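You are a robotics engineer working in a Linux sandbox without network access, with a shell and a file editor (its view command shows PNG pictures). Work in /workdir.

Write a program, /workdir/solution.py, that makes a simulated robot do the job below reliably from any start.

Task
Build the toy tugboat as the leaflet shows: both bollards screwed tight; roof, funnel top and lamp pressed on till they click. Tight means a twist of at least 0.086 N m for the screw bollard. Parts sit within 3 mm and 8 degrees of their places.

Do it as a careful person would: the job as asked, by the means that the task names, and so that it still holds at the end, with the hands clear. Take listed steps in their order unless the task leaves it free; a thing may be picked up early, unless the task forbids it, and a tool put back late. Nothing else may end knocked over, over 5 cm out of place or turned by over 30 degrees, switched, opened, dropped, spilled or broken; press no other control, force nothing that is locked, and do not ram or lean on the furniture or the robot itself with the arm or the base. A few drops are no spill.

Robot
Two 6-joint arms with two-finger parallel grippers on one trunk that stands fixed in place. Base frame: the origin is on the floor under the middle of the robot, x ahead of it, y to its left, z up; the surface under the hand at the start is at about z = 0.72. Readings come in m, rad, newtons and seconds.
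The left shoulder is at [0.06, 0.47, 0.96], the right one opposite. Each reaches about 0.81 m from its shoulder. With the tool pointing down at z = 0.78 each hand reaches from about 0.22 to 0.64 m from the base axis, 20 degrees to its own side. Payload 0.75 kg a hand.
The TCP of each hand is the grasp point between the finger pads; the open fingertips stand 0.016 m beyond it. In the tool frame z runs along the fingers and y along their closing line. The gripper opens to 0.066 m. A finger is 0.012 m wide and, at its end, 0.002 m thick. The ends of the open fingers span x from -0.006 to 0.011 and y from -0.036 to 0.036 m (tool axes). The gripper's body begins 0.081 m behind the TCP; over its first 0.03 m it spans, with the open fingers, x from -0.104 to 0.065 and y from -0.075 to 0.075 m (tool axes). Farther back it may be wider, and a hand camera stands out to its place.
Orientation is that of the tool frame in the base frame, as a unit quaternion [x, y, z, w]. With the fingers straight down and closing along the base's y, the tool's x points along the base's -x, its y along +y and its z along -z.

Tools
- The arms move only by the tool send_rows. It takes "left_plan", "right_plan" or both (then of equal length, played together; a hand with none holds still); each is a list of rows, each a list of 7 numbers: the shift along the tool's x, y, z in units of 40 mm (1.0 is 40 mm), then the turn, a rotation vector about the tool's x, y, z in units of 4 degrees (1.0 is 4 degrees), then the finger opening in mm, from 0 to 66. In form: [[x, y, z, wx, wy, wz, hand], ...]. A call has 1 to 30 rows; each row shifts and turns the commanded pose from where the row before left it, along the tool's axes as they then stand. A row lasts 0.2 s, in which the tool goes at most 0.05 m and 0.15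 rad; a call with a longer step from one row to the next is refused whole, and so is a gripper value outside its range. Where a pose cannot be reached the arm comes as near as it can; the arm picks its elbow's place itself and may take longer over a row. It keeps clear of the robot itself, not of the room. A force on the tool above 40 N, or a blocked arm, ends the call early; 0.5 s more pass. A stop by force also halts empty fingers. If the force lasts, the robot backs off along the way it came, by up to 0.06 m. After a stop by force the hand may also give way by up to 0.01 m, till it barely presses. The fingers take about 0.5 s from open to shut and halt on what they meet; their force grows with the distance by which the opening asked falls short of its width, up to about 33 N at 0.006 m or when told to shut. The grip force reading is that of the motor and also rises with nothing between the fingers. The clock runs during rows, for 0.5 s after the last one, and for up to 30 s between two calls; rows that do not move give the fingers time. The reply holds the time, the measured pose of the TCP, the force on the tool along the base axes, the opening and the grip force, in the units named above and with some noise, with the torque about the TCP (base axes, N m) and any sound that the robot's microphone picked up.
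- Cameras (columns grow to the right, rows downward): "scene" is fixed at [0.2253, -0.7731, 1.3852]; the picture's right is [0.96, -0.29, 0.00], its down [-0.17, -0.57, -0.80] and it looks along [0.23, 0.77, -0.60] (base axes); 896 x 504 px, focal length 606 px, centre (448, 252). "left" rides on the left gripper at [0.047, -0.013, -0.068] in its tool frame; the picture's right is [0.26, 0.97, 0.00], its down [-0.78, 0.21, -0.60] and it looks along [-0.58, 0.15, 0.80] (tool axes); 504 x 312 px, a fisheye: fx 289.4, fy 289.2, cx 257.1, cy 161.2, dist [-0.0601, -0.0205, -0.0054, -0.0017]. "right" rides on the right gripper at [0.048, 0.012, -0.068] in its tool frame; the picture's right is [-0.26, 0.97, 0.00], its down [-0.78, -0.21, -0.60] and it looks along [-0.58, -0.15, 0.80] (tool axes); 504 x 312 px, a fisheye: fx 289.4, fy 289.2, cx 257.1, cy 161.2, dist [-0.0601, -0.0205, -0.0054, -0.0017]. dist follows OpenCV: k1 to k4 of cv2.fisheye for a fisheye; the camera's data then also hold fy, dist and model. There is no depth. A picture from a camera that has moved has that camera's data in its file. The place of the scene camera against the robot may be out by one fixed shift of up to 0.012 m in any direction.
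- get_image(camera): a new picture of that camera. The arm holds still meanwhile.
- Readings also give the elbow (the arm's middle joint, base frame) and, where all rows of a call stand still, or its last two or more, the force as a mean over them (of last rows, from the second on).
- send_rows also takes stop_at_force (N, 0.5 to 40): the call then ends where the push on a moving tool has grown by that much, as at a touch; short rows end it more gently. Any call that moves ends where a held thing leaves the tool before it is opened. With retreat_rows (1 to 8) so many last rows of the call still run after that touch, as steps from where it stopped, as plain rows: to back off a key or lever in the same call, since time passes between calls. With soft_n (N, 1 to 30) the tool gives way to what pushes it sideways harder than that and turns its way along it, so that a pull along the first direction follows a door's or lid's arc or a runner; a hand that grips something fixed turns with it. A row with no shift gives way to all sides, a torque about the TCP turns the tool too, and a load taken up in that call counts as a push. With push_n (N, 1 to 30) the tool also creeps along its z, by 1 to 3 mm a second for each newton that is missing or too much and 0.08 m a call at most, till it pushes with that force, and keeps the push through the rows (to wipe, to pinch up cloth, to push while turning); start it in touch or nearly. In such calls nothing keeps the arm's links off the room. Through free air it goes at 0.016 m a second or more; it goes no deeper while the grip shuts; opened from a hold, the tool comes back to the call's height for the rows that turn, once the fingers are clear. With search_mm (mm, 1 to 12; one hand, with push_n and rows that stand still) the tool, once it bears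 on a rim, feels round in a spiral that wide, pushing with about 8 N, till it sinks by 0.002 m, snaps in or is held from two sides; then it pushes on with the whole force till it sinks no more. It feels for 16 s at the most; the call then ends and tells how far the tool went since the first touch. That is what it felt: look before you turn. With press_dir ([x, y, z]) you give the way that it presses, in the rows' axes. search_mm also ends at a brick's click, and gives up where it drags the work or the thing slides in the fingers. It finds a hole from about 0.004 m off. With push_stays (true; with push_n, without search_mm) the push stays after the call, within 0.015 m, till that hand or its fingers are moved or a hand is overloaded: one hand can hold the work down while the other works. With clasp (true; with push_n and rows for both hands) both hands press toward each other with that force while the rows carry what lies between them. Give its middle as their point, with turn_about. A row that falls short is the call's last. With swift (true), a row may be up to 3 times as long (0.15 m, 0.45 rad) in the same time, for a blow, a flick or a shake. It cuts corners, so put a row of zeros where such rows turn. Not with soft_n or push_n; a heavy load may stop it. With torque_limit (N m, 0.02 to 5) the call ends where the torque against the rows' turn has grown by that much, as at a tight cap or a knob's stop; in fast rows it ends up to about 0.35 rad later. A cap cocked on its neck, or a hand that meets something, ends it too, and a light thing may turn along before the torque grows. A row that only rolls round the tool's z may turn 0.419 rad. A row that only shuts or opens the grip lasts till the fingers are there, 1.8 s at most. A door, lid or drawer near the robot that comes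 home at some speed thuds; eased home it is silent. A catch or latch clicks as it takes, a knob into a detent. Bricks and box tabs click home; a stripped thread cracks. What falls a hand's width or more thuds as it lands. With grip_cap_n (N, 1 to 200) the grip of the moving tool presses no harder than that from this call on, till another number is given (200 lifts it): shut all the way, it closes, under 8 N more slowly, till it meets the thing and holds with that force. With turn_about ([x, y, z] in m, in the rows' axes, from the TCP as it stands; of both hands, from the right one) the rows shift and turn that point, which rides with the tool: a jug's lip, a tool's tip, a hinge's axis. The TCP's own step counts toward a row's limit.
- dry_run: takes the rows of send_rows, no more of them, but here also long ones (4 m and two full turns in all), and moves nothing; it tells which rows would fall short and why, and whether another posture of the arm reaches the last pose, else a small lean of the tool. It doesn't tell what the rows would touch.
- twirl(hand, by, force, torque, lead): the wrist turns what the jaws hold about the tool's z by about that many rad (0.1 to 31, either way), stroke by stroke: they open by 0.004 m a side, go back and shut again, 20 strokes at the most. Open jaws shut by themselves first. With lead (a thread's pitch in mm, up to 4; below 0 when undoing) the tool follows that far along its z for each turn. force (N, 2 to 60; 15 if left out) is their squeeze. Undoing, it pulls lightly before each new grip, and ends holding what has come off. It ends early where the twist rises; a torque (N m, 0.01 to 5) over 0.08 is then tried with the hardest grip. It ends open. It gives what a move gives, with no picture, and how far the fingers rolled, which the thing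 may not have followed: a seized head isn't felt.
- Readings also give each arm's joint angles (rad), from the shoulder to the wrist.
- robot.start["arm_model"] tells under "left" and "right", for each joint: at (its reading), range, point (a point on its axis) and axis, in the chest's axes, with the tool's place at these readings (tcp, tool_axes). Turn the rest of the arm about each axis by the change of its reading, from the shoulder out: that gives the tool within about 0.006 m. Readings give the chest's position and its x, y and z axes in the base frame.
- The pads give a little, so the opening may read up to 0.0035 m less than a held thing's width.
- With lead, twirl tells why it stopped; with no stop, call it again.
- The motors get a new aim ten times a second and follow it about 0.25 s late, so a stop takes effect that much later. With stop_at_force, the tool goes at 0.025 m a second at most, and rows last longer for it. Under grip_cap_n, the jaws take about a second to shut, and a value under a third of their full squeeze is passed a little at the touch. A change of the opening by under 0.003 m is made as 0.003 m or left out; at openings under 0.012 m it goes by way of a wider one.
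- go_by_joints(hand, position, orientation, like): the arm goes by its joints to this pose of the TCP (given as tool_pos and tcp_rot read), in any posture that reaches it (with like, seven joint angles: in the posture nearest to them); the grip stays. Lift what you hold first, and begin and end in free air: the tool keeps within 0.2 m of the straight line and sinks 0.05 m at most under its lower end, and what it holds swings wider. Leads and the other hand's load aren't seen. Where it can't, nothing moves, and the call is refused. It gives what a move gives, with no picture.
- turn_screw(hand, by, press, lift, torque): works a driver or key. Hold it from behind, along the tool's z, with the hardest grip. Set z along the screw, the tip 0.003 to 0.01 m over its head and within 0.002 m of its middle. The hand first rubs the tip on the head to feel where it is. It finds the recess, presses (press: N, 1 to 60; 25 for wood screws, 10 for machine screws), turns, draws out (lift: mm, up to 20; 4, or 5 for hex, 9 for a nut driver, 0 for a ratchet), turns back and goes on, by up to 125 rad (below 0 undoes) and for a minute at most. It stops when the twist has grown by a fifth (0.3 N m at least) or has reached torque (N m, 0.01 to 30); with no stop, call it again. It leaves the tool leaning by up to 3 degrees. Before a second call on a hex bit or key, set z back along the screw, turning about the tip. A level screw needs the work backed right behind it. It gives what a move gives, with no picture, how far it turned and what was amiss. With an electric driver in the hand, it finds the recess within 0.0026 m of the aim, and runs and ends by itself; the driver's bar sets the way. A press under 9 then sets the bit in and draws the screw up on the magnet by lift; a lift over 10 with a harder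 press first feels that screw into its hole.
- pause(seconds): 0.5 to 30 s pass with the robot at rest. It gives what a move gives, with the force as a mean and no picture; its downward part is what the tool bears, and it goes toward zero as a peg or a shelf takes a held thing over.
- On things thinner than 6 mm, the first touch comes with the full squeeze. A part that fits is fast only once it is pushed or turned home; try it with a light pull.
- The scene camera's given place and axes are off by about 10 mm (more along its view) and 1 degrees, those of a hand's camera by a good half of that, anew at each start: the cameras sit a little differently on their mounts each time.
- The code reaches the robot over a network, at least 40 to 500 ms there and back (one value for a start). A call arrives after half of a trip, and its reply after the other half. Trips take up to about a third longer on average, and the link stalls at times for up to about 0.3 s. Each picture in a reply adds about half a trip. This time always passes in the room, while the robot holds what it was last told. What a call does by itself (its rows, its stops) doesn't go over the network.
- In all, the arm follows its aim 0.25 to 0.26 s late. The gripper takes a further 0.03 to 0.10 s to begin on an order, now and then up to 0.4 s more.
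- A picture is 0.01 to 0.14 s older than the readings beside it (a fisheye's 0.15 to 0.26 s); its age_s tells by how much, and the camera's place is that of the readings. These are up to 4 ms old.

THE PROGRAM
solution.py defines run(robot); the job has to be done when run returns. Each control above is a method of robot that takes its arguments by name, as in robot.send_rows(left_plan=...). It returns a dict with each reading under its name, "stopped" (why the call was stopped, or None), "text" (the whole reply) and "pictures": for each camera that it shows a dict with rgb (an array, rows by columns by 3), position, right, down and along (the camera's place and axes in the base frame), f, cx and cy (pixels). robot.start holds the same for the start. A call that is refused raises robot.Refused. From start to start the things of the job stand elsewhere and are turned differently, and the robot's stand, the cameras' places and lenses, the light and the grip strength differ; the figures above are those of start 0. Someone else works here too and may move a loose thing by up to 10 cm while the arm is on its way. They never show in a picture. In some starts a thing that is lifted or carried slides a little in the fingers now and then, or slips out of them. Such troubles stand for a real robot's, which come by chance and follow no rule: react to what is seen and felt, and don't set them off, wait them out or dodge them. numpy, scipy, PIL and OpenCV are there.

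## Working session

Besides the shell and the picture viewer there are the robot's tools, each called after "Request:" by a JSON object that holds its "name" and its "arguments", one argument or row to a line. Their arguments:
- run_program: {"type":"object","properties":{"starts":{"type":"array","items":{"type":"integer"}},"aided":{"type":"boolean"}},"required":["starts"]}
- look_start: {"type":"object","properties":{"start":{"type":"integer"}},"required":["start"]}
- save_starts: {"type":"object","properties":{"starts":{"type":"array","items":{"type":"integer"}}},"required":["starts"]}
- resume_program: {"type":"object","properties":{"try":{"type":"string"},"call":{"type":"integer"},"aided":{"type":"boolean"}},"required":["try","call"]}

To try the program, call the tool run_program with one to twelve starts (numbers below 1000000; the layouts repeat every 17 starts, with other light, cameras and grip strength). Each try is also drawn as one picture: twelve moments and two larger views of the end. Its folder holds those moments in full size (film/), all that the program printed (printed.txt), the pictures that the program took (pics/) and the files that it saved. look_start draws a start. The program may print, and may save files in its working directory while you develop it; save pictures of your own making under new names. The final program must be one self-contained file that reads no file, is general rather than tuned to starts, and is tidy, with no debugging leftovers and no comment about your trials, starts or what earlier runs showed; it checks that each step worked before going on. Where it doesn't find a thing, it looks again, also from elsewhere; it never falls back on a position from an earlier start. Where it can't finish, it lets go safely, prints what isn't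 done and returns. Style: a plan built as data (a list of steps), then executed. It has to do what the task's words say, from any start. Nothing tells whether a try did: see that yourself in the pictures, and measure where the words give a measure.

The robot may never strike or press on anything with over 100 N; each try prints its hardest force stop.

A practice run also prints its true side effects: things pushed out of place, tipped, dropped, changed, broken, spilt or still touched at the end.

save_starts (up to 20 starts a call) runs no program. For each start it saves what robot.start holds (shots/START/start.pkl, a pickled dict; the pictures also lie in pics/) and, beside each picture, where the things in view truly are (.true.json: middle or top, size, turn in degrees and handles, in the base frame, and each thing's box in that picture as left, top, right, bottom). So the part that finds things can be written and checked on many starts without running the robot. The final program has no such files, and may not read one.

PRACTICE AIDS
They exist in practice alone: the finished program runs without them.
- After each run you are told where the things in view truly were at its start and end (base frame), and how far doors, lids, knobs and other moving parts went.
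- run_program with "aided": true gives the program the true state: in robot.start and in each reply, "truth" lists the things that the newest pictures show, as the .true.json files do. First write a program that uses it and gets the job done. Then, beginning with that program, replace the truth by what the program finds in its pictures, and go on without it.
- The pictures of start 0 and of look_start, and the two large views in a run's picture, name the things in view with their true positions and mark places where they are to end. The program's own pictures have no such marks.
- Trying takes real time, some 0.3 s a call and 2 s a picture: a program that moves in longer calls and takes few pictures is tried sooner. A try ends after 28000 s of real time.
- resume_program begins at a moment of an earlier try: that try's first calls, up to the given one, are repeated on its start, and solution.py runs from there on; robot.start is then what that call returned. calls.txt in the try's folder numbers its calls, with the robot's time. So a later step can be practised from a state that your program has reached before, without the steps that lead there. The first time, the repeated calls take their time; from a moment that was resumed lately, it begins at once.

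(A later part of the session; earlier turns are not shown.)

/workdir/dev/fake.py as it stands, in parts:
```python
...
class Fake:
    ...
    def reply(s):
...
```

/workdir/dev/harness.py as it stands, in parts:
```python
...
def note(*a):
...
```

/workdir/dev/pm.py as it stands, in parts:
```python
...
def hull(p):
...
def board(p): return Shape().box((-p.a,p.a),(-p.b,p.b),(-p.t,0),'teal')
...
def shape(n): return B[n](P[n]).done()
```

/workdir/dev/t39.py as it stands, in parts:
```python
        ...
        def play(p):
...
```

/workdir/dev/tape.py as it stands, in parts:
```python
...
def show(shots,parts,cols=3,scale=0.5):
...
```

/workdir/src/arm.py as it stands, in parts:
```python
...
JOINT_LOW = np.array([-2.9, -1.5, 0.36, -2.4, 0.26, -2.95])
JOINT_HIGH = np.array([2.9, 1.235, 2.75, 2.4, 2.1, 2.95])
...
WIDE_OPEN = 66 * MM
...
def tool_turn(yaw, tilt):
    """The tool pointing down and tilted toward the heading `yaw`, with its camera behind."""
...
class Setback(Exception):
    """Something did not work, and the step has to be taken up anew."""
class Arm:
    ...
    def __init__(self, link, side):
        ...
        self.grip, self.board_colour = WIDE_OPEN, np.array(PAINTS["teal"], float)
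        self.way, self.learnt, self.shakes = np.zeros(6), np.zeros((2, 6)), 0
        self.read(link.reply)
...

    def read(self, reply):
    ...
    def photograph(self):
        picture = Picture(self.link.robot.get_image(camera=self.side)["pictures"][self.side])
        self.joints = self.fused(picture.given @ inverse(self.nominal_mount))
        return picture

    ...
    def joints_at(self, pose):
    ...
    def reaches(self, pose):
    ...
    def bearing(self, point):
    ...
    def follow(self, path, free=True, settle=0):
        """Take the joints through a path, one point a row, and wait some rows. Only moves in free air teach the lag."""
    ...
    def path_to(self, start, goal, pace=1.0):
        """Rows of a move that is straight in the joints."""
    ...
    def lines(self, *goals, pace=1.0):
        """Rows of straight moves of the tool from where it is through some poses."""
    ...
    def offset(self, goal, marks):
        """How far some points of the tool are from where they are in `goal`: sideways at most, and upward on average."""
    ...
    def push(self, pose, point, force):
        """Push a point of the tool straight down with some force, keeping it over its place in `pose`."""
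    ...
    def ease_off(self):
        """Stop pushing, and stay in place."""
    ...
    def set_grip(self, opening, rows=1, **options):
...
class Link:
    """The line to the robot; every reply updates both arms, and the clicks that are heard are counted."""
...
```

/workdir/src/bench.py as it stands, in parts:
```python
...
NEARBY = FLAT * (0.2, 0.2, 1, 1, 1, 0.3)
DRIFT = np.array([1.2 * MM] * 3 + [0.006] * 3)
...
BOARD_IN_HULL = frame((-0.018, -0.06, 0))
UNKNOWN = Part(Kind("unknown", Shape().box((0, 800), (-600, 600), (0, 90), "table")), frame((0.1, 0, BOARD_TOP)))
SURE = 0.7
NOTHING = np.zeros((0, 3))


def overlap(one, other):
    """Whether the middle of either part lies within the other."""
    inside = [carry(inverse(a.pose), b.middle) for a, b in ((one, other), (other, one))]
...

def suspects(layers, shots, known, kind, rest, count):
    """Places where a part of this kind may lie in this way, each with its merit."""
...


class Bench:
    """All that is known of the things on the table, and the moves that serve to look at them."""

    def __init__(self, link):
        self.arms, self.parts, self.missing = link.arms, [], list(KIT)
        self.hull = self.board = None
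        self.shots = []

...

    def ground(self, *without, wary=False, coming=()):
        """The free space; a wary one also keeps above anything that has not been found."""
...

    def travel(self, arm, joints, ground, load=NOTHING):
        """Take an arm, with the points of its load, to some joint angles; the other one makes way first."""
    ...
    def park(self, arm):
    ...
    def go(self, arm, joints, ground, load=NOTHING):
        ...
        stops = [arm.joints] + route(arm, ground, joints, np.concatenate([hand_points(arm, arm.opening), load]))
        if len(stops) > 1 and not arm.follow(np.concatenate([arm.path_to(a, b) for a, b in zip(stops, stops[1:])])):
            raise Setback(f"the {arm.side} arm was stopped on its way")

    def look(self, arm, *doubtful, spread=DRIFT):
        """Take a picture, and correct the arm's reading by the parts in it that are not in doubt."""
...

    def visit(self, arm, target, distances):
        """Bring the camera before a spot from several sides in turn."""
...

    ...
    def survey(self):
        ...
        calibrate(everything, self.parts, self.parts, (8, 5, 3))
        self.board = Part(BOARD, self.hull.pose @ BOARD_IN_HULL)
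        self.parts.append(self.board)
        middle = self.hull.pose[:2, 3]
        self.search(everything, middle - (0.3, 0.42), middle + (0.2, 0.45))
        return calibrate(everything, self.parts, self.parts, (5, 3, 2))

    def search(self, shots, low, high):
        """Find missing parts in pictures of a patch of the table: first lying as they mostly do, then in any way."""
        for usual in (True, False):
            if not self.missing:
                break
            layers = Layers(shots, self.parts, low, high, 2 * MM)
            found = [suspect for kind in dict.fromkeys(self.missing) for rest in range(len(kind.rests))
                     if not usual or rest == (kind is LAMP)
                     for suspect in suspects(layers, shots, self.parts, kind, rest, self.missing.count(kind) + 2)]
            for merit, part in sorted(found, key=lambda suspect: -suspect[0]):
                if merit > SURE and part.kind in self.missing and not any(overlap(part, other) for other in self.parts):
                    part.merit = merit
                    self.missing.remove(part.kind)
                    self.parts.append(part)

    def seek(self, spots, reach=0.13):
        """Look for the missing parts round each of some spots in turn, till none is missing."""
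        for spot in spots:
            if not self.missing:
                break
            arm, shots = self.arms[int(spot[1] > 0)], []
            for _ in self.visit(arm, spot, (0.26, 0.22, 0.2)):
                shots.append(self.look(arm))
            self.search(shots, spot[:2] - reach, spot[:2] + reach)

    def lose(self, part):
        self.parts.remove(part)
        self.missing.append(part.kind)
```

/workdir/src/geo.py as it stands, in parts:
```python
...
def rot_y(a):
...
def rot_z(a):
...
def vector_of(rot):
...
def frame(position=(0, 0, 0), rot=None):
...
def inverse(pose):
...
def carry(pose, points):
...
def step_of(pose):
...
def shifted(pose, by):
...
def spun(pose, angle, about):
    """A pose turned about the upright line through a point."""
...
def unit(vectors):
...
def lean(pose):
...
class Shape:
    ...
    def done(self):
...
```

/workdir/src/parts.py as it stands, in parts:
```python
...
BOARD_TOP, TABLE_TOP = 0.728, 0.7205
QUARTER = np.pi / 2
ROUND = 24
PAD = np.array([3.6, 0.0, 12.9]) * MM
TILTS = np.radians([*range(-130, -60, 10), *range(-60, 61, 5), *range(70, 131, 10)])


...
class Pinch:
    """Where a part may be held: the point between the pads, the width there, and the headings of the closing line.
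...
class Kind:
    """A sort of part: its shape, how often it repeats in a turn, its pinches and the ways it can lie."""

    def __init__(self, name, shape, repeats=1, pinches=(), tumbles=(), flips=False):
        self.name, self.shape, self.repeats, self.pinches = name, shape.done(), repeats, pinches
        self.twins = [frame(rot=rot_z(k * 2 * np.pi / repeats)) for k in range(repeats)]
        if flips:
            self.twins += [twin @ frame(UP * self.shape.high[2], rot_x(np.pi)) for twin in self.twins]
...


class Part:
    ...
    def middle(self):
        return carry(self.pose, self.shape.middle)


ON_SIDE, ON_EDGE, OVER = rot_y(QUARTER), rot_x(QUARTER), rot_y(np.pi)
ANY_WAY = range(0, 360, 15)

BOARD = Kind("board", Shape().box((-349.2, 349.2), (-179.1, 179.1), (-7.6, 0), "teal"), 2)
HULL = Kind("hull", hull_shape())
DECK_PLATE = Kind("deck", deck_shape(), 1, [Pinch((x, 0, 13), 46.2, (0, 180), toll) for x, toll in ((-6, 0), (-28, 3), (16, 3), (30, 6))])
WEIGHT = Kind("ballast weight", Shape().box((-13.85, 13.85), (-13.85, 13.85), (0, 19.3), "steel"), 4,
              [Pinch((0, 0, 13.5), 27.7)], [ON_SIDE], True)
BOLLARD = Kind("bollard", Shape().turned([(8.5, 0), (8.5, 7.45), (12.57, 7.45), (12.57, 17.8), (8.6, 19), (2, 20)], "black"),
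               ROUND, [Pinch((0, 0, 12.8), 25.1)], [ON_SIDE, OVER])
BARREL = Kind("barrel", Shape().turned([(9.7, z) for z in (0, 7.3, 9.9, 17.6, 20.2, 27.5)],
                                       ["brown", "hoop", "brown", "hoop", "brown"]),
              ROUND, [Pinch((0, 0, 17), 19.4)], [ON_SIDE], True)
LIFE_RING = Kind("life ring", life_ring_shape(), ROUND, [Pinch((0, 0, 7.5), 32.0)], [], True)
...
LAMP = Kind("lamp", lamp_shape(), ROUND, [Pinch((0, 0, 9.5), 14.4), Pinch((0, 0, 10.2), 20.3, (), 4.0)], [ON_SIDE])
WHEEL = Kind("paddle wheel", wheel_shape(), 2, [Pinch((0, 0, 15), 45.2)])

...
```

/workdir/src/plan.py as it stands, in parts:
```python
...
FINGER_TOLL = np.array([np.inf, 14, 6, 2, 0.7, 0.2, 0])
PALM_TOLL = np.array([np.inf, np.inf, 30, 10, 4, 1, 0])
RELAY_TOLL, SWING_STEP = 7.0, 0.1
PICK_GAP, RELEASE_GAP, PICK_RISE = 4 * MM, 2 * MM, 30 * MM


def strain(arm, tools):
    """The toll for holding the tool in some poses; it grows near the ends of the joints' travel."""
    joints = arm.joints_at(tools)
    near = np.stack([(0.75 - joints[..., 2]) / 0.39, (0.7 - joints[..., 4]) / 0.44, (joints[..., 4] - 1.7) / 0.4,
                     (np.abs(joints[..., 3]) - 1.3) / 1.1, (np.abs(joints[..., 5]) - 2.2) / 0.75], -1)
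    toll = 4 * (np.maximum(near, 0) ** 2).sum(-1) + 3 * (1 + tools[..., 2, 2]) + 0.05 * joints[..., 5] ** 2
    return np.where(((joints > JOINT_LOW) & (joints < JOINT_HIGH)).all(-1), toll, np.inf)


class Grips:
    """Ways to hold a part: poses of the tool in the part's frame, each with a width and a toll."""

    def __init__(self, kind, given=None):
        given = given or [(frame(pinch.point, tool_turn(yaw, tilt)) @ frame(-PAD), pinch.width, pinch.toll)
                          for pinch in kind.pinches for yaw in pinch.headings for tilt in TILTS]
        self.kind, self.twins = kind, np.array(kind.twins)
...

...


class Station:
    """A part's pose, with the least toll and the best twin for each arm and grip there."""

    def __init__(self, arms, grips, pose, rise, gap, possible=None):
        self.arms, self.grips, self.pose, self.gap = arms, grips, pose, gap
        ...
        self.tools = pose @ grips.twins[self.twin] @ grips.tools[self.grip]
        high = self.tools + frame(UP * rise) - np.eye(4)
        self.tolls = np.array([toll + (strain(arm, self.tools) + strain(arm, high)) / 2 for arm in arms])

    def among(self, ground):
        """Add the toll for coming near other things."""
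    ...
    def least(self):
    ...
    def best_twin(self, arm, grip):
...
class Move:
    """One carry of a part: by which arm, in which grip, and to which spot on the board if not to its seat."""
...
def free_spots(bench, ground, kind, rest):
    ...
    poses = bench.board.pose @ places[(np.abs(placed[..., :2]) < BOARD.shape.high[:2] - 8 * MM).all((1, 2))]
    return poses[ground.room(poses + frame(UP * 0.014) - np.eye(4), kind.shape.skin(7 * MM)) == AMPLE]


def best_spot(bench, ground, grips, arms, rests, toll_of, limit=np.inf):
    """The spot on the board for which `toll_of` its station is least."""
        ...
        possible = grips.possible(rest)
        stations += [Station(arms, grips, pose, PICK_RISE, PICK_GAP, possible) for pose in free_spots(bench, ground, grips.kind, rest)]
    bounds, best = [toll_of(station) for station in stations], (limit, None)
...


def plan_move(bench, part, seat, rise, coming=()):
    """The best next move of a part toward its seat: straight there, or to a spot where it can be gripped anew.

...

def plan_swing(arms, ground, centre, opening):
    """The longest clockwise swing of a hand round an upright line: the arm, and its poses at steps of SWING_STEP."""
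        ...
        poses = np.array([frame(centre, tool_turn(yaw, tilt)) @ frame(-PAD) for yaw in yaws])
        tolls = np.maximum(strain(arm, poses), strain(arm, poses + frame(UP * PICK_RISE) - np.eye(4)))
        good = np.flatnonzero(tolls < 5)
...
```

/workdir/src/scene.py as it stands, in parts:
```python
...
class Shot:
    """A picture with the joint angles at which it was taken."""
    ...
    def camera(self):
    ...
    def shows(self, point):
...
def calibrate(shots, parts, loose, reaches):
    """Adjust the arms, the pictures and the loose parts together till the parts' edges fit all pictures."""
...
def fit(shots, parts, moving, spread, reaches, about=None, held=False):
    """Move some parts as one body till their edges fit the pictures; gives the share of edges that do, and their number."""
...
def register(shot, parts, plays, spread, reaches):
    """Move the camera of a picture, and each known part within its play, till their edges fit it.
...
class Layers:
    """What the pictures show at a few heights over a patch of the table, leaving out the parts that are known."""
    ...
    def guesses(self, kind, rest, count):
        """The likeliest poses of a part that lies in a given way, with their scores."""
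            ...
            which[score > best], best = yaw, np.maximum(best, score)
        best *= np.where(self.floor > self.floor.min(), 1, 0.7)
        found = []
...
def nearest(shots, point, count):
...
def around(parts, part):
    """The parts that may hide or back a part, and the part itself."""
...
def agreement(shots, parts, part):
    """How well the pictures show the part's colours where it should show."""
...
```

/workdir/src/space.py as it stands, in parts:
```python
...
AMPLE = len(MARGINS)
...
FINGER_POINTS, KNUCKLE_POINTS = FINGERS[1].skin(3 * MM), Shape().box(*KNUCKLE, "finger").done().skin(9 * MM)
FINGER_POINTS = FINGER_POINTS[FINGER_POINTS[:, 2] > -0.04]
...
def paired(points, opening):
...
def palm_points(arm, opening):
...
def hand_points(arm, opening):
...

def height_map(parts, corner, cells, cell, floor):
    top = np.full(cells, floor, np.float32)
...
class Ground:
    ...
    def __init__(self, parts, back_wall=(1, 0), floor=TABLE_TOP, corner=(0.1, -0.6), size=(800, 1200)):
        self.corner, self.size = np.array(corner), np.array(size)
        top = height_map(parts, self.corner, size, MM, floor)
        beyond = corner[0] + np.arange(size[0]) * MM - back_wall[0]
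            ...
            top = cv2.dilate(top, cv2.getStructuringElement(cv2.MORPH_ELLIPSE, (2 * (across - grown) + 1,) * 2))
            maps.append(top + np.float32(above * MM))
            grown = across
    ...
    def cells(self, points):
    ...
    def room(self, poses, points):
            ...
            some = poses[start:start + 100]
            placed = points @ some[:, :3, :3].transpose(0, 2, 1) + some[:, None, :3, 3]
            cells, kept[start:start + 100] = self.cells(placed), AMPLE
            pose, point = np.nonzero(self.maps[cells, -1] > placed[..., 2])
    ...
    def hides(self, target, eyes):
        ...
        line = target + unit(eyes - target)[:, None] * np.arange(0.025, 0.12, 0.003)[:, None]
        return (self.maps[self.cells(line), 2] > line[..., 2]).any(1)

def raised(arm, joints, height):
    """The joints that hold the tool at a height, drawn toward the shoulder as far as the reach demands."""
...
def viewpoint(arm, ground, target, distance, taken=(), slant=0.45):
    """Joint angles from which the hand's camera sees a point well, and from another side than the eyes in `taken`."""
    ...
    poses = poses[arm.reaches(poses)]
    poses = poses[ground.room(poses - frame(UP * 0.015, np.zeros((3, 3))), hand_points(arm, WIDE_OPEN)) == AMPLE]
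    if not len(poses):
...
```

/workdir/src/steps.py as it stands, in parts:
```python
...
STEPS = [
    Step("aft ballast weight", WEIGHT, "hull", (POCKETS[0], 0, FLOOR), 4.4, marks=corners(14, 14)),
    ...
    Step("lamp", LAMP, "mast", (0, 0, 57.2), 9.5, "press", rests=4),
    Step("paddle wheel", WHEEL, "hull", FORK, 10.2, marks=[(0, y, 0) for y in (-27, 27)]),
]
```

```bash
cd /workdir/src; python3 - <<'EOF'
def rep(a,b,n=1):
    global s
    assert s.count(a)>=1,a
    s=s.replace(a,b) if n==0 else s.replace(a,b,n)
def between(a,b,new):
    global s
    i=s.index(a); j=s.index(b,i) if b else len(s); s=s[:i]+new+s[j:]

s=open('scene.py').read()
rep("np.where(self.floor > self.floor.min(), 1, 0.7)","np.where(self.floor > TABLE_TOP + MM, 1, 0.7)")
s+='''

def merit(shots, parts, part, spread, reaches=(8, 5, 3, 2)):
    """Fit a part to the pictures; gives how well it then suits them, and how many of its edge points should show."""
    company = around(parts, part)
    share, count = fit(shots, company, [part], spread, reaches)
    return share + 0.5 * agreement(shots, company, part), count
'''
open('scene.py','w').write(s)

s=open('space.py').read()
rep("        self.corner, self.size = np.array(corner), np.array(size)\n","        self.corner, self.size, self.floor = np.array(corner), np.array(size), floor\n")
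rep("maps.append(top + np.float32(above * MM))","maps.append((top + np.float32(above * MM - floor)).astype(np.float16))")
rep("+ some[:, None, :3, 3]\n","+ (some[:, None, :3, 3] - UP * self.floor)\n")
rep("self.maps[self.cells(line), 2] > line[..., 2])","self.maps[self.cells(line), 2] > line[..., 2] - self.floor)")
rep("def height_map(",'''def lifted(poses, by):
    return poses + frame(UP * by) - np.eye(4)


def height_map(''')
rep("poses - frame(UP * 0.015, np.zeros((3, 3)))","lifted(poses, -0.015)")
open('space.py','w').write(s)

s=open('parts.py').read()
rep('''    """A sort of part: its shape, how often it repeats in a turn, its pinches and the ways it can lie."""

    def __init__(self, name, shape, repeats=1, pinches=(), tumbles=(), flips=False):
        self.name, self.shape, self.repeats, self.pinches = name, shape.done(), repeats, pinches
''','''    """A sort of part: its shape, how often it repeats in a turn, its pinches and the ways it can lie."""

    def __init__(self, name, shape, repeats=1, pinches=(), tumbles=(), flips=False, rolls=False):
        self.name, self.shape, self.repeats, self.pinches = name, shape.done(), repeats, pinches
        self.turns_that_count = np.array([1, not rolls, repeats != ROUND])
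''')
rep('''        return carry(self.pose, self.shape.middle)
''','''        return carry(self.pose, self.shape.middle)

    @property
    def top(self):
        return carry(self.pose, self.shape.vertices)[:, 2].max()

    @property
    def upright(self):
        return min(lean(self.pose @ twin) for twin in self.kind.twins) < 0.4

    def misfit(self, seat):
        """How far the part is beside and above a seat, and by what angle it is turned from it."""
        miss = self.middle - carry(seat, self.shape.middle)
        turns = [vector_of((inverse(seat @ twin) @ self.pose)[:3, :3]) for twin in self.kind.twins]
        return np.hypot(*miss[:2]), miss[2], np.linalg.norm(min(turns, key=np.linalg.norm) * self.kind.turns_that_count)
''')
rep("[Pinch((0, 0, 15), 45.2)])","[Pinch((0, 0, 15), 45.2)], rolls=True)")
open('parts.py','w').write(s)

s=open('arm.py').read()
rep("self.way, self.learnt, self.shakes = np.zeros(6), np.zeros((2, 6)), 0","self.way, self.learnt, self.shakes, self.shunned = np.zeros(6), np.zeros((2, 6)), 0, []")
open('arm.py','w').write(s)

s=open('bench.py').read()
rep("SURE = 0.7\n","SURE, LIKELY = 0.9, 0.68\n")
rep("NOTHING = np.zeros((0, 3))\n","NOTHING = np.zeros((0, 3))\n\n\ndef note(*a): pass  #DEV\n")
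between("def suspects(","class Bench:",'''def play(part):
    """How far a part may stand from where it is thought to be."""
    turn = 0.35 * MM / part.shape.radius
    if part.kind in (HULL, BOARD):
        return np.array([0.15 * MM] * 3 + [turn / 2] * 3)
    return np.array([0.5 * MM, 0.5 * MM, 0.3 * MM, turn, turn, turn]) * (1 if part.fitted else (1, 1, 0.7, 0.3, 0.3, 1))


def suspects(layers, shots, known, kind, rest, count):
    """Places where parts of this kind may lie in this way, each with its merit."""
    on_end, found = abs(kind.rests[rest][2, 2]) > 0.9, []
    turns = (0, np.pi) if kind.repeats == 1 or not on_end else (0, QUARTER) if kind.repeats == 2 else (0,)
    for score, pose in layers.guesses(kind, rest, count + 6):
        if score < 0.1 or len(found) > count and sum(worth > SURE for worth, _ in found) >= count:
            break
        parts = [Part(kind, spun(pose, turn, carry(pose, kind.shape.middle))) for turn in turns]
        trials = [(merit(nearest(shots, part.middle, 5), known, part, NEARBY)[0], part) for part in parts]
        found.append(max(trials, key=lambda trial: trial[0]))
    return found


''')
between("        self.hull = self.board = None","    def ground(",'''        self.hull, self.board, self.leads = None, None, []

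    def loose(self, kind):
        return [part for part in self.parts if part.kind is kind and not part.fitted]

''')
rep('''        if len(stops) > 1 and not arm.follow(np.concatenate([arm.path_to(a, b) for a, b in zip(stops, stops[1:])])):
            raise Setback(f"the {arm.side} arm was stopped on its way")
''','''        if len(stops) > 1:
            arm.follow(np.concatenate([arm.path_to(a, b) for a, b in zip(stops, stops[1:])]), settle=2)
''')
between("    def look(self","    def visit(",'''    def look(self, arm, *doubtful, spread=DRIFT, host=None):
        """Take a picture, and correct the arm's reading by the parts in it that are not in doubt.

        The place of the `host` is corrected too, and a loose part that is plainly not there counts as lost."""
        shot = Shot(arm, arm.photograph())
        poses = {part: part.pose for part in self.parts if part not in doubtful}
        shares = register(shot, self.parts, {part: play(part) for part in poses}, spread, (8, 4, 2))
        shot.shares = {part: share for part, (share, count) in shares.items() if count >= 40}
        shot.moved = step_of(inverse(poses[host]) @ host.pose) if host else None  #DEV
        for part, pose in poses.items():
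            part.pose = part.pose if part is host else pose
        arm.trim = shot.camera @ inverse(arm.mount) @ inverse(arm.pose) @ arm.trim
        shot.quality = np.median(list(shot.shares.values()) or [0])  #DEV
        if np.median(list(shot.shares.values()) or [0]) > 0.45:
            for part, share in shot.shares.items():
                if share < 0.2 and not part.fitted and agreement([shot], around(self.parts, part), part) < 0.12:
                    note('  audit', part.kind.name, share, shot)  #DEV
                    self.lose(part)
        return shot

''')
between("        self.board = Part(BOARD","",'''        self.board = Part(BOARD, self.hull.pose @ BOARD_IN_HULL)
        self.board.fitted = True
        self.parts.append(self.board)
        middle = self.hull.pose[:2, 3]
        for usual in (True, False):
            doubtful = self.search(everything, middle - (0.3, 0.42), middle + (0.2, 0.45), SURE, usual)
        self.quality = calibrate(everything, self.parts, self.parts, (5, 3, 2))
        self.check(doubtful)
        self.seek(everywhere=True)

    def search(self, shots, low, high, least, usual=False):
        """Find missing parts in pictures of a patch of the table, lying as they usually do or in any way; gives the doubtful finds."""
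        if not self.missing or not shots:
            return []
        layers, doubtful = Layers(shots, self.parts, low, high, 2 * MM), []
        found = [suspect for kind in dict.fromkeys(self.missing) for rest in range(len(kind.rests))
                 if not usual or rest == (kind is LAMP)
                 for suspect in suspects(layers, shots, self.parts, kind, rest, self.missing.count(kind))]
        for worth, part in sorted(found, key=lambda suspect: -suspect[0]):
            if worth > LIKELY - 0.15 and part.kind in self.missing and not any(overlap(part, other) for other in self.parts + doubtful):
                if worth > least:
                    part.merit = worth  #DEV
                    note('  found', part.kind.name, worth, part.middle / MM, np.degrees(lean(part.pose)))  #DEV
                    self.missing.remove(part.kind)
                    self.parts.append(part)
                else:
                    note('  doubtful', part.kind.name, worth, part.middle / MM, np.degrees(lean(part.pose)))  #DEV
                    doubtful.append(part)
        return doubtful

    def search_round(self, spot, reach, distances, least):
        arms = self.arms[::1 if spot[1] < 0 else -1]
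        for arm in arms:
            shots = [self.look(arm) for _ in self.visit(arm, spot, distances)]
            note('  seek', spot / MM, [kind.name for kind in self.missing], *shots)  #DEV
            if shots:
                return self.search(shots, spot[:2] - reach, spot[:2] + reach, least)
        return []

    def check(self, doubtful):
        """Take a close look at the likeliest of some doubtful finds."""
        for part in doubtful[:3]:
            if part.kind in self.missing:
                self.search_round(part.middle, part.shape.radius + 0.04, (0.2, 0.18, 0.18), LIKELY)

    def seek(self, everywhere=False):
        """Look for the missing parts where they were last seen, and then, if asked, all over the table."""
        spots = [self.hull.pose[:3, 3] + (x, y, 0.01) for y in (0.1, -0.08, 0.29, -0.27) for x in (-0.13, 0.07)] * everywhere
        while self.missing and (self.leads or spots):
            self.check(self.search_round((self.leads or spots).pop(0), 0.15, (0.28, 0.24, 0.22), SURE))
        self.leads = []

    def lose(self, part, spot=None):
        """Forget where a part is, and note where to look for it first."""
        self.parts.remove(part)
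        self.missing.append(part.kind)
        self.leads.append(np.append((part.middle if spot is None else spot)[:2], BOARD_TOP + 0.015))
''')
open('bench.py','w').write(s)

s=open('plan.py').read()
rep("TILTS = np.radians([*range(-130, -60, 10), *range(-60, 61, 5), *range(70, 131, 10)])\n","")
rep("RELAY_TOLL, SWING_STEP = 7.0, 0.1\n","RELAY_TOLL, CRAMPED, SWING_STEP = 7.0, 13.0, 0.1\nTIP = np.array([3.6, 0.0, 15.9]) * MM\n")
between("def strain(","class Grips:",'''def strain(arm, tools):
    """The toll for holding the tool in some poses; it grows near the ends of the joints' travel and near poses that failed."""
    joints = arm.joints_at(tools)
    near = np.stack([(joints[..., 1] - 1.12) / 0.11, (0.75 - joints[..., 2]) / 0.39, (0.7 - joints[..., 4]) / 0.44,
                     (joints[..., 4] - 1.7) / 0.4, (np.abs(joints[..., 3]) - 1.3) / 1.1, (np.abs(joints[..., 5]) - 2.2) / 0.75], -1)
    toll = 4 * (np.maximum(near, 0) ** 2).sum(-1) + 3 * (1 + tools[..., 2, 2]) + 0.05 * joints[..., 5] ** 2
    for pose in arm.shunned:
        close = np.linalg.norm(tools[..., :2, 3] - pose[:2, 3], axis=-1) < 0.02
        toll += 4 * close * np.exp(-((tools[..., :3, :3] - pose[:3, :3]) ** 2).sum((-1, -2)) / 0.2)
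    return np.where(((joints > JOINT_LOW) & (joints < JOINT_HIGH)).all(-1), toll, np.inf)


''')
rep('''[(frame(pinch.point, tool_turn(yaw, tilt)) @ frame(-PAD), pinch.width, pinch.toll)
                          for pinch in kind.pinches for yaw in pinch.headings for tilt in TILTS]''','''[(tool, pinch.width, pinch.toll) for pinch in kind.pinches for tool in pinch.tools]''')
rep("    def __init__(self, arms, grips, pose, rise, gap, possible=None):","    def __init__(self, arms, grips, pose, rise=PICK_RISE, gap=PICK_GAP, possible=None):")
rep('''        high = self.tools + frame(UP * rise) - np.eye(4)
        self.tolls = np.array([toll + (strain(arm, self.tools) + strain(arm, high)) / 2 for arm in arms])''','''        self.tolls = np.array([toll + (strain(arm, self.tools) + strain(arm, lifted(self.tools, rise))) / 2 for arm in arms])''')
rep("ground.room(poses + frame(UP * 0.014) - np.eye(4), kind","ground.room(lifted(poses, 0.014), kind")
rep("Station(arms, grips, pose, PICK_RISE, PICK_GAP, possible)","Station(arms, grips, pose, possible=possible)")
rep("strain(arm, poses + frame(UP * PICK_RISE) - np.eye(4))","strain(arm, lifted(poses, PICK_RISE))")
between("def plan_move(","def plan_swing(",'''def pick_toll(bench, part, ground):
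    return Station(bench.arms, Grips(part.kind), part.pose).among(ground).least.min()


def plan_move(bench, part, seat, rise, coming=()):
    """The best next move of a part toward its seat: straight there, or to a spot where it can be gripped anew.

    With parts that are `coming` before it, the move is to a spot that they leave within reach."""
    grips, ground, arms = Grips(part.kind), bench.ground(part), bench.arms
    later = bench.ground(part, coming=coming) if coming else ground
    start, end = Station(arms, grips, part.pose).among(ground), Station(arms, grips, seat, rise, RELEASE_GAP).among(later)
    move, first, last = Move(part, start, end, extra=np.inf if coming else 0.0), start.least, end.least
    limit = move.toll - RELAY_TOLL
    if limit > first.min() + last.min() + 1:
        rests = [rest for rest in part.kind.rests if rest[2, 2] > 0.9 or abs(rest[2, 2]) < 0.5 and not part.upright]
        for onward in (lambda least: (least + last).min(), lambda least: 50 + np.minimum(least.min(1), 9).sum()):
            spot = best_spot(bench, later, grips, arms, rests, lambda spot: (spot.least + first).min() + onward(spot.least), limit)
            if spot is not None:
                return Move(part, start, spot, spot.pose, RELAY_TOLL + onward(spot.least))
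    return move


def track(pose, shift):
    """Poses a few millimetres apart along a straight shift."""
    return pose + np.linspace(0, 1, int(np.linalg.norm(shift) / 0.005) + 2)[:, None, None] * (frame(shift) - np.eye(4))


def plan_drag(bench, part, coming=()):
    """How shut fingertips can draw a part that cannot be gripped to where it can: the arm, its pose and the shift, or None."""
    ground, later, grips = bench.ground(part), bench.ground(part, coming=coming), Grips(part.kind)
    skin, ends = part.shape.skin(4 * MM), []
    poses = [spun(part.pose, turn, part.middle) for turn in ((0,) if part.kind.repeats == ROUND and part.upright else (-0.25, 0.25))]
    possible = [grips.possible(pose) for pose in poses]
    for angle in np.radians(range(0, 360, 10)):
        before = np.inf
        for length in np.arange(0.02, 0.17, 0.015):
            shift = rot_z(angle) @ (length, 0, 0)
            room = ground.room(track(lifted(part.pose, 3 * MM), shift), skin)
            on_board = (np.abs(carry(inverse(bench.board.pose), part.middle + shift)) < BOARD.shape.high - 0.01)[:2].all()
            if room.min() < min(room[0], 3) or not on_board:
                break
            toll = max(Station(bench.arms, grips, shifted(pose, shift), possible=ways).among(later).least.min()
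                       for pose, ways in zip(poses, possible))
            ends.append((max(toll, before) + 40 * length, shift))
            if max(toll, before) < 3:
                break
            before = toll
    touch, best = np.append(part.middle[:2], part.top), (np.inf, None)
    for arm in bench.arms:
        turns = np.array([tool_turn(arm.bearing(touch) + yaw, tilt) @ rot_z(roll) for yaw in np.radians(range(-180, 180, 15))
                          for tilt in np.radians(range(0, 61, 5)) for roll in np.radians(range(-180, 180, 30))])
        tools = np.array([frame(touch - turn @ (TIP - (0.4 * turn[2, 0] * 0.01, 0, 0)), turn) for turn in turns])
        tolls = np.maximum(strain(arm, lifted(tools, -4 * MM)), strain(arm, lifted(tools, PICK_RISE)))
        tools, tolls = tools[np.isfinite(tolls)], tolls[np.isfinite(tolls)]
        hand = [(FINGER_TOLL, paired(FINGER_POINTS, 0)), (PALM_TOLL, palm_points(arm, 0))]
        crowding = lambda poses: sum(table[ground.room(lifted(poses, -3 * MM), points)] for table, points in hand)
        for index in np.argsort(tolls + crowding(tools))[:12]:
            for toll, shift in sorted(ends, key=lambda end: end[0])[:12]:
                way = track(tools[index], shift)
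                toll += crowding(way).max() + max(tolls[index], strain(arm, lifted(way, -4 * MM)).max(), strain(arm, lifted(way, PICK_RISE)).max())
                best = min(best, (toll, (arm, tools[index], shift)), key=lambda pair: pair[0])
    return best[1]


''')
open('plan.py','w').write(s)
s=open('steps.py').read()
rep('FORK, 10.2,','FORK, 27.0,')
open('steps.py','w').write(s)
EOF
cat > work.py <<'EOF'
from steps import *
# ---------------------------------------------------------------- picking and placing

STANDING = np.array([3 * MM, 0.4 * MM, 0.2 * MM, 0.012, 0.006, 0.012])
STEADY = np.array([0.3 * MM, 0.3 * MM, 0.4 * MM, 0.012, 0.008, 0.012])
SLIPPING = np.array([1 * MM, 0.3 * MM, 3 * MM, 0.012, 0.06, 0.012])
SEATED = np.array([1.5 * MM] * 3 + [0.03, 0.03, 0.05])
ON_STUD = np.array([0.7 * MM, 0.7 * MM, 4 * MM, 0.01, 0.01, 0.01])
TIGHT, THREAD, SCREW_GRIP, SCREW_GAP = 0.086, 1.25 * MM / (2 * np.pi), 20, 5 * MM
PRESSES = (8, 13, 18, 23, 28, 33)
CENTRE = np.zeros((1, 3))


class Hand:
    """The arm at work, the part that it holds, and the pose that it is steering for."""

    def __init__(self, bench):
        self.bench, self.arm, self.part = bench, None, None
        self.hold, self.width, self.share = np.eye(4), 0.0, 0.0
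        self.goal, self.marks, self.owed = np.eye(4), CENTRE, 0.0

    @property
    def load(self):
        return carry(self.hold, self.part.shape.skin(5 * MM)) if self.part else NOTHING

    @property
    def points(self):
        return np.concatenate([hand_points(self.arm, self.width if self.part else self.arm.grip), self.load])

    @property
    def aside(self):
        return self.arm.offset(self.goal, self.marks)[0]

    @property
    def height(self):
        return self.arm.offset(self.goal, self.marks)[1]

    @property
    def emptied(self):
        return self.part is not None and self.arm.opening < self.width - 4 * MM

    def find_in_hand(self, shot, spread, starts):
        """The best fit of the held part from some starts, each a shift across the fingers, a shift down and a pitch."""
        tool, part = self.arm.pose, self.part
        pad = frame(carry(tool, PAD), tool_turn(np.arctan2(-tool[0, 1], tool[1, 1]), 0))
        company, found = around(self.bench.parts, part), []
        for across, down, pitch in starts:
            part.pose = pad @ frame((across * MM, 0, down * MM), rot_y(pitch)) @ inverse(pad) @ tool @ self.hold
            share = fit([shot], company, [part], spread, (8, 5, 3, 2) if len(starts) > 1 else (3, 2), pad, True)[0]
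            moved = step_of(inverse(pad) @ part.pose @ inverse(tool @ self.hold) @ pad)
            found.append((share - 0.01 * np.linalg.norm(moved / (MM, MM, MM, 0.05, 0.05, 0.05)), inverse(tool) @ part.pose))
            found[-1] += (moved,)  #DEV
        note('    in hand', len(starts), *max(found, key=lambda trial: trial[0])[::2])  #DEV
        return max(found, key=lambda trial: trial[0])[:2]

    def look(self, *doubtful, **options):
        """Take a picture; a part in the hand is found anew in it."""
        arm, part = self.arm, self.part
        if not part:
            return self.bench.look(arm, *doubtful, **options)
        if self.emptied:
            raise Setback(f"the {part.kind.name} has slipped out")
        part.pose = arm.pose @ self.hold
        shot = self.bench.look(arm, part, *doubtful, **options)
        if not self.share:
            self.share, self.hold = self.find_in_hand(shot, STANDING, [(across, 0, 0) for across in (0, -2.5, 2.5)])
        else:
            share, hold = self.find_in_hand(shot, STEADY, [(0, 0, 0)])
            if share < max(self.share - 0.12, 0.4):
                starts = [(0, 0, 0), (0, 4, 0), (0, -4, 0), (3, 0, 0), (-3, 0, 0), (0, 0, 0.15), (0, 0, -0.15)]
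                share, hold = max((share + 0.05, hold), self.find_in_hand(shot, SLIPPING, starts), key=lambda trial: trial[0])
            self.hold = hold
        part.pose = arm.pose @ self.hold
        note('  look', shot.quality, 'trim', step_of(inverse(arm.pose) @ arm.trim @ arm.pose), 'host', shot.moved, shot)  #DEV
        return shot

    def confirm(self, part, spread=NEARBY * (0.5, 0.5, 1, 1, 1, 0.3)):
        """See that a part is where it is thought to be, and correct its place."""
        before = part.pose  #DEV
        shot = self.look(part)
        worth, count = merit([shot], self.bench.parts, part, spread, (12, 8, 5, 3, 2))
        note('  look', shot.quality, 'trim', step_of(inverse(self.arm.pose) @ self.arm.trim @ self.arm.pose), 'part', (worth, count), step_of(inverse(before) @ part.pose), shot)  #DEV
        if worth < LIKELY and count > 25:
            self.bench.lose(part)
            raise Setback(f"the {part.kind.name} is not where it was")

    def sits(self, part, seat, starts, above=0.0):
        """Find a part that is in its place or at one of the `starts`; tells whether it sits there, or up to `above` higher."""
        bench, shots = self.bench, [self.look(part)]
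        for slack in (1.0, 1.4):
            trials = []
            for part.pose in (seat, *starts):
                trials.append((merit(shots, bench.parts, part, SEATED)[0], part.pose))
            worth, part.pose = max(trials, key=lambda trial: trial[0])
            aside, height, turn = part.misfit(seat)
            note('  sits?', np.array([t[0] for t in trials]) * 100, aside / MM, height / MM, np.degrees(turn), shots[-1])  #DEV
            if worth * slack > 0.8 and max(aside, height - above, -height) < 1.8 * MM * slack and turn < 0.07 * slack:
                return True
            ground = bench.ground()
            joints = viewpoint(self.arm, ground, part.middle, 0.16, [shots[0].camera[:3, 3]], 0.85) if slack == 1 else None
            if joints is not None:
                bench.travel(self.arm, joints, ground)
                shots.append(self.look(part))
        if worth < LIKELY:
            bench.lose(part)
        return False

    def clearance(self, goal, ground, least):
        """How far above a pose the hand and its load are clear of everything, as far as the arm reaches."""
        heights = np.arange(least, 0.12, 0.005)
        poses = np.array([lifted(goal, height) for height in heights])
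        count = max(int(np.cumprod(self.arm.reaches(poses)).sum()), 1)
        return heights[ground.room(poses[:count], self.points).argmax()]

    def vantage(self, goal, ground, height):
        """A pose above the goal, drawn back so that the camera sees where the fingers are going."""
        above, tilt = lifted(goal, height), np.pi - lean(goal)
        backward = unit(-goal[:3, 2] * (1, 1, 0)) * min(height * np.tan(max(tilt - 0.25, 0)), 0.04) * (goal[2, 0] < 0)
        for share in (1, 0.5):
            poses = np.array([shifted(above, backward * share * k) for k in (0, 0.5, 1)])
            room = ground.room(poses, self.points)
            if self.arm.reaches(poses).all() and room.min() == room[0]:
                return poses[-1]
        return above

    def opening_for(self, pose, width, ground):
        """The opening that leaves the fingers about as much room on their outer sides as toward a part between them."""
        openings = np.minimum(width + 2 * np.array([2.5, 4, 6, 8]) * MM, WIDE_OPEN)
        rooms = [ground.room(pose[None], paired(FINGER_POINTS, opening))[0] for opening in openings]
        return openings[np.minimum((openings - width) / 2, np.array([0, 1, 2, 3, 5, 8, 8])[rooms] * MM).argmax()]

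    def approach(self, goal, least):
        """Go to where the camera sees a goal from above; gives the height over the goal."""
        ground = self.bench.ground(self.part)
        height = self.clearance(goal, ground, least)
        joints = self.arm.joints_at(self.vantage(goal, ground, height))
        if not np.isfinite(joints).all():
            raise Setback(f"the {self.arm.side} arm is too short")
        self.bench.travel(self.arm, joints, ground, self.load)
        return height

    def come_down(self, goal, marks, start, end):
        """Go over the goal at one height and straight down to another."""
        self.goal, self.marks, self.owed = goal, marks, 0.0
        self.arm.follow(self.arm.lines(lifted(goal, start), lifted(goal, end)), settle=3 if self.part else 1)

    def steer(self, drop=0.0, circle=0.0):
        """Steer for the goal, and keep count of how far the arm has fallen short on its way down: that is how hard it pushes."""
        before = self.height
        self.arm.steer(self.goal, self.marks, drop, circle)
        sunk = max(before - self.height, 0)
        self.owed = max(drop - sunk + self.owed * (sunk < max(0.6 * drop, 1.5 * MM)), 0)
        note('    steer', drop / MM, circle / MM, (carry(self.arm.pose, self.marks) - carry(self.goal, self.marks)).mean(0) / MM, self.aside / MM, 'owed', self.owed / MM, 'F', self.arm.force)  #DEV

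    def centre(self, within, times=3):
        for _ in range(times):
            if self.aside > within:
                self.steer()

    def lower(self, height, give=5 * MM, stride=10 * MM, guided=-1.0):
        """Go down till the marks are at a height over their places, or till the arm is held up by `give`.

        Below the height `guided` the seat leads the part, and the goal gives way to it."""
        for _ in range(40):
            gap = self.height - height
            if gap < 0.7 * MM or self.owed > give:
                break
            self.steer(np.clip(gap - self.owed, 1.5 * MM, stride - self.owed))
            if self.height < guided:
                self.goal = shifted(self.goal, (carry(self.arm.pose, self.marks) - carry(self.goal, self.marks)).mean(0) * (0.3, 0.3, 0))

    def rise(self, least=25 * MM):
        """Go straight up till all is clear, and back to where the place just left shows."""
        arm, start, ground = self.arm, self.arm.pose, self.bench.ground(self.part)
        height = self.clearance(start, ground, least)
        try:
            path = arm.lines(lifted(start, height), self.vantage(start, ground, height), pace=0.7)
        except Setback:
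            path = arm.path_to(arm.joints, raised(arm, arm.joints, start[2, 3] + height), 0.5)
        arm.follow(path, free=False, settle=0 if self.part else 2)

    def take(self, move):
        arm, part = move.arm, move.part
        self.arm, arm.grip = arm, self.opening_for(part.pose @ move.tool, move.width, self.bench.ground(part))
        height = self.approach(part.pose @ move.tool, PICK_RISE)
        self.confirm(part)
        goal = part.pose @ move.tool
        arm.shunned.append(goal)
        self.come_down(goal, PAD + np.outer((-0.5, 0.5), (0, move.width, 0)), height, min(part.top - carry(goal, PAD)[2] + 8 * MM, height - 10 * MM))
        self.centre(max((arm.grip - move.width) / 4, 1.5 * MM))
        self.lower(MM)
        self.centre(1.5 * MM, 1)
        if self.height > 3 * MM:
            raise Setback(f"the fingers did not get down beside the {part.kind.name}")
        arm.set_grip(0, grip_cap_n=200)
        note('  gripped', arm.opening / MM, move.width / MM, self.aside / MM, self.height / MM)  #DEV
        if not -5 * MM < arm.opening - move.width < 2 * MM:
            raise Setback(f"the fingers did not close on the {part.kind.name}")
        seen = carry(inverse(arm.pose) @ goal, PAD)
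        self.part, self.width, self.share = part, arm.opening + MM, 0.0
        self.hold = frame((seen[0], 0, seen[2])) @ frame(-PAD) @ inverse(move.tool)
        self.look(spread=DRIFT / 2)
        self.rise(PICK_RISE)
        arm.shunned.pop()

    @property
    def grips(self):
        return Grips(self.part.kind, [(inverse(self.hold), self.width, 0)])

    def bring(self, place, depth, marks, host=None):
        """Hold the part just over its place; gives a function that takes aim anew from a fresh picture."""
        station = Station([self.arm], self.grips, place(), depth + 0.012, RELEASE_GAP).among(self.bench.ground(self.part))
        if not np.isfinite(station.least.min()):
            raise Setback(f"the {self.part.kind.name} cannot be placed as it is held")
        twin = station.best_twin(0, 0)

        def take_aim(spread=DRIFT / 2):
            self.look(spread=spread, host=host)
            self.goal, self.marks = place() @ twin @ inverse(self.hold), carry(self.hold @ inverse(twin), marks)

        height = self.approach(place() @ twin @ inverse(self.hold), depth + 0.025)
        take_aim(DRIFT)
        self.come_down(self.goal, self.marks, height, depth + 9 * MM)
        take_aim()
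        return take_aim

    def insert(self, step, take_aim):
        """Lower the part into its seat, feeling round for the way in wherever it is held up; tells whether it went in."""
        self.centre(1.2 * MM)
        self.lower(step.depth + 2.5 * MM)
        self.centre(1.0 * MM, 1)
        for count in range(10):
            self.lower(step.rests - 3 * MM, 3 * MM, 5 * MM, step.depth - 3 * MM)
            if self.height < step.rests + (min(2.5 * MM, (step.depth - step.rests) / 2) if count else 0.7 * MM):
                return self.aside < 6 * MM
            if count % 3 == 2:
                take_aim()
            elif count > 5:
                self.goal = shifted(self.goal, rot_z(2.4 * count) @ (2 * MM, 0, 0))
            self.steer(max(4.5 * MM - self.owed, MM * (self.owed < 7 * MM)), min(3 + count, 7) * MM)
        return False

    def press(self):
        """Push the part down ever harder, till it clicks."""
        arm, clicks, start = self.arm, self.arm.link.clicks, self.arm.pose
        for force in PRESSES:
            arm.push(start, self.marks.mean(0), force)
            note('  press', force, self.height / MM, self.aside / MM, arm.force, str({k: v for k, v in arm.link.reply.items() if not k.startswith(('left', 'right', 'chest', 'pictures', 'text', 'truth', 'clock', 'stopped'))}))  #DEV
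            if arm.link.clicks > clicks or self.height < -6 * MM:
                break

    def put(self, step, place, host):
        """Put the held part in its place and, if that is asked, press it on; tells whether all went well."""
        clicks, take_aim = self.arm.link.clicks, self.bring(place, step.depth, step.marks, host)
        for again in range(3):
            if again:
                self.come_down(self.goal, self.marks, step.depth + 9 * MM, step.depth + 9 * MM)
                take_aim()
            went_in = self.insert(step, take_aim)
            if step.fasten == "press":
                if self.arm.link.clicks == clicks and self.height < step.depth + 2 * MM and self.aside < 4 * MM:
                    self.press()
                went_in = self.arm.link.clicks > clicks
            note('  put', went_in, self.height / MM, self.aside / MM)  #DEV
            if went_in or self.height < step.depth - 4 * MM and self.aside < 4 * MM and (again or step.fasten != "press"):
                return went_in
            self.arm.ease_off()
        self.arm.shunned.append(self.goal)
        raise Setback(f"the {self.part.kind.name} did not go in")

    def let_go(self):
        arm, part = self.arm, self.part
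        arm.ease_off()
        part.pose, self.part = arm.pose @ self.hold, None
        arm.set_grip(self.opening_for(arm.pose, self.width, self.bench.ground(part)))
        note('  opened', arm.opening / MM, arm.grip / MM, (arm.pose @ self.hold - part.pose)[:3, 3] / MM)  #DEV
        self.rise()

    def set_down(self, pose):
        part = self.part
        self.bring(lambda: pose, 0.0, CENTRE)
        self.lower(-3 * MM, 2.5 * MM, 5 * MM)
        if self.height > 4.5 * MM:
            raise Setback(f"something is in the way of the {part.kind.name}")
        resting = lifted(self.arm.pose @ inverse(self.goal), -self.height) @ self.goal @ self.hold
        self.let_go()
        part.pose = shifted(self.goal @ self.hold, (resting - self.goal @ self.hold)[:3, 3] * (1, 1, 0))
        self.confirm(part)

    def put_away(self):
        """Put the held part on a free spot of the board, upright if the grip allows it."""
        part, here = self.part, self.arm.pose[:3, 3]
        for rests in (part.kind.rests[:1], part.kind.rests[1:]):
            spot = best_spot(self.bench, self.bench.ground(part), self.grips, [self.arm], rests,
                             lambda spot: spot.least.min() + 10 * np.linalg.norm(spot.pose[:3, 3] - here))
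            if spot is not None:
                return self.set_down(spot.pose)
        self.goal, self.marks, self.owed = lifted(self.arm.pose, -0.3), PAD[None], 0.0
        self.lower(0.0, 3 * MM, 8 * MM)
        self.let_go()
        self.bench.lose(part)

    def recover(self):
        """After a setback: get clear of the work, with an empty hand."""
        arm = self.arm
        if arm is None:
            return
        arm.ease_off()
        if self.emptied:
            self.bench.lose(self.part, carry(arm.pose, PAD))
            self.part = None
        if not self.part and arm.grip == 0:
            arm.set_grip(arm.opening + 6 * MM)
        if self.bench.ground(self.part).room(arm.pose[None], self.points)[0] < AMPLE:
            self.rise()
        if self.part:
            self.put_away()

    def drag(self, part, arm, tool, shift):
        """Draw a part along the board with the shut fingertips on its top, and find it again."""
        self.arm, arm.grip, before = arm, 0.0, part.middle
        height = self.approach(tool, PICK_RISE)
        self.confirm(part)
        self.come_down(shifted(tool, part.middle - before), TIP[None], height, 10 * MM)
        self.centre(1.5 * MM)
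        self.lower(-8 * MM, 3 * MM, 5 * MM)
        start = lifted(arm.pose, -5 * MM)
        arm.follow(arm.lines(start, shifted(start, shift), pace=0.4), free=False)
        note('  dragged', shift / MM, (arm.pose - start)[:3, 3] / MM, arm.force)  #DEV
        self.bench.lose(part, part.middle + shift / 2)
        self.rise(PICK_RISE)
        self.bench.seek()

    def screw(self, part, seat):
        """Turn a bollard down its stud stroke by stroke, the last of the way by feel, till the twist is well over TIGHT."""
        pinch = part.kind.pinches[0]
        opening = pinch.width + 2 * SCREW_GAP
        arm, swing = plan_swing(self.bench.arms, self.bench.ground(part), carry(seat, pinch.point), opening)
        self.arm, arm.grip = arm, opening
        height = self.approach(swing[0], 0.04)
        self.confirm(part, ON_STUD)
        to_go = max(part.pose[2, 3] - seat[2, 3], 0) / THREAD
        note('  screw', arm.side, len(swing), np.degrees(np.arccos(-swing[0][2, 2])), step_of(inverse(seat) @ part.pose), 'to go', to_go)  #DEV
        swing[:, :2, 3] += part.pose[:2, 3] - seat[:2, 3]
        self.come_down(swing[0], PAD[None], height, to_go * THREAD + 15 * MM)
        self.centre(1.5 * MM)
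        self.lower(to_go * THREAD + MM)
        resisted = False
        while to_go > -4 * np.pi:
            poses = lifted(swing, max(to_go - 1, 0) * THREAD)
            self.centre(1.8 * MM, 2)
            arm.set_grip(0, grip_cap_n=SCREW_GRIP)
            if abs(arm.opening - pinch.width) > 2.5 * MM:
                break
            at, twists = 0, []
            while at < len(poses) - 1 and not (resisted and at > 2):
                count = 1 if resisted else max(int((to_go - np.pi) / SWING_STEP), 3)
                path = arm.joints_at(poses[at + 1:at + 1 + count])
                arm.follow(path, free=False)
                at, to_go = at + len(path), to_go - len(path) * SWING_STEP
                twists.append(arm.twist)
                if arm.twist > TIGHT + 0.03 or arm.offset(poses[at], self.marks)[0] > 4 * MM:
                    break
            note('    stroke', at, 'to go', to_go, np.array(twists) * 100, np.array(arm.offset(poses[at], self.marks)) / MM, arm.opening / MM, arm.force)  #DEV
            tight = resisted and max(twists) > TIGHT + 0.06
            resisted = at < len(poses) - 1 and (not resisted or max(twists) > TIGHT + 0.03)
            arm.ease_off()
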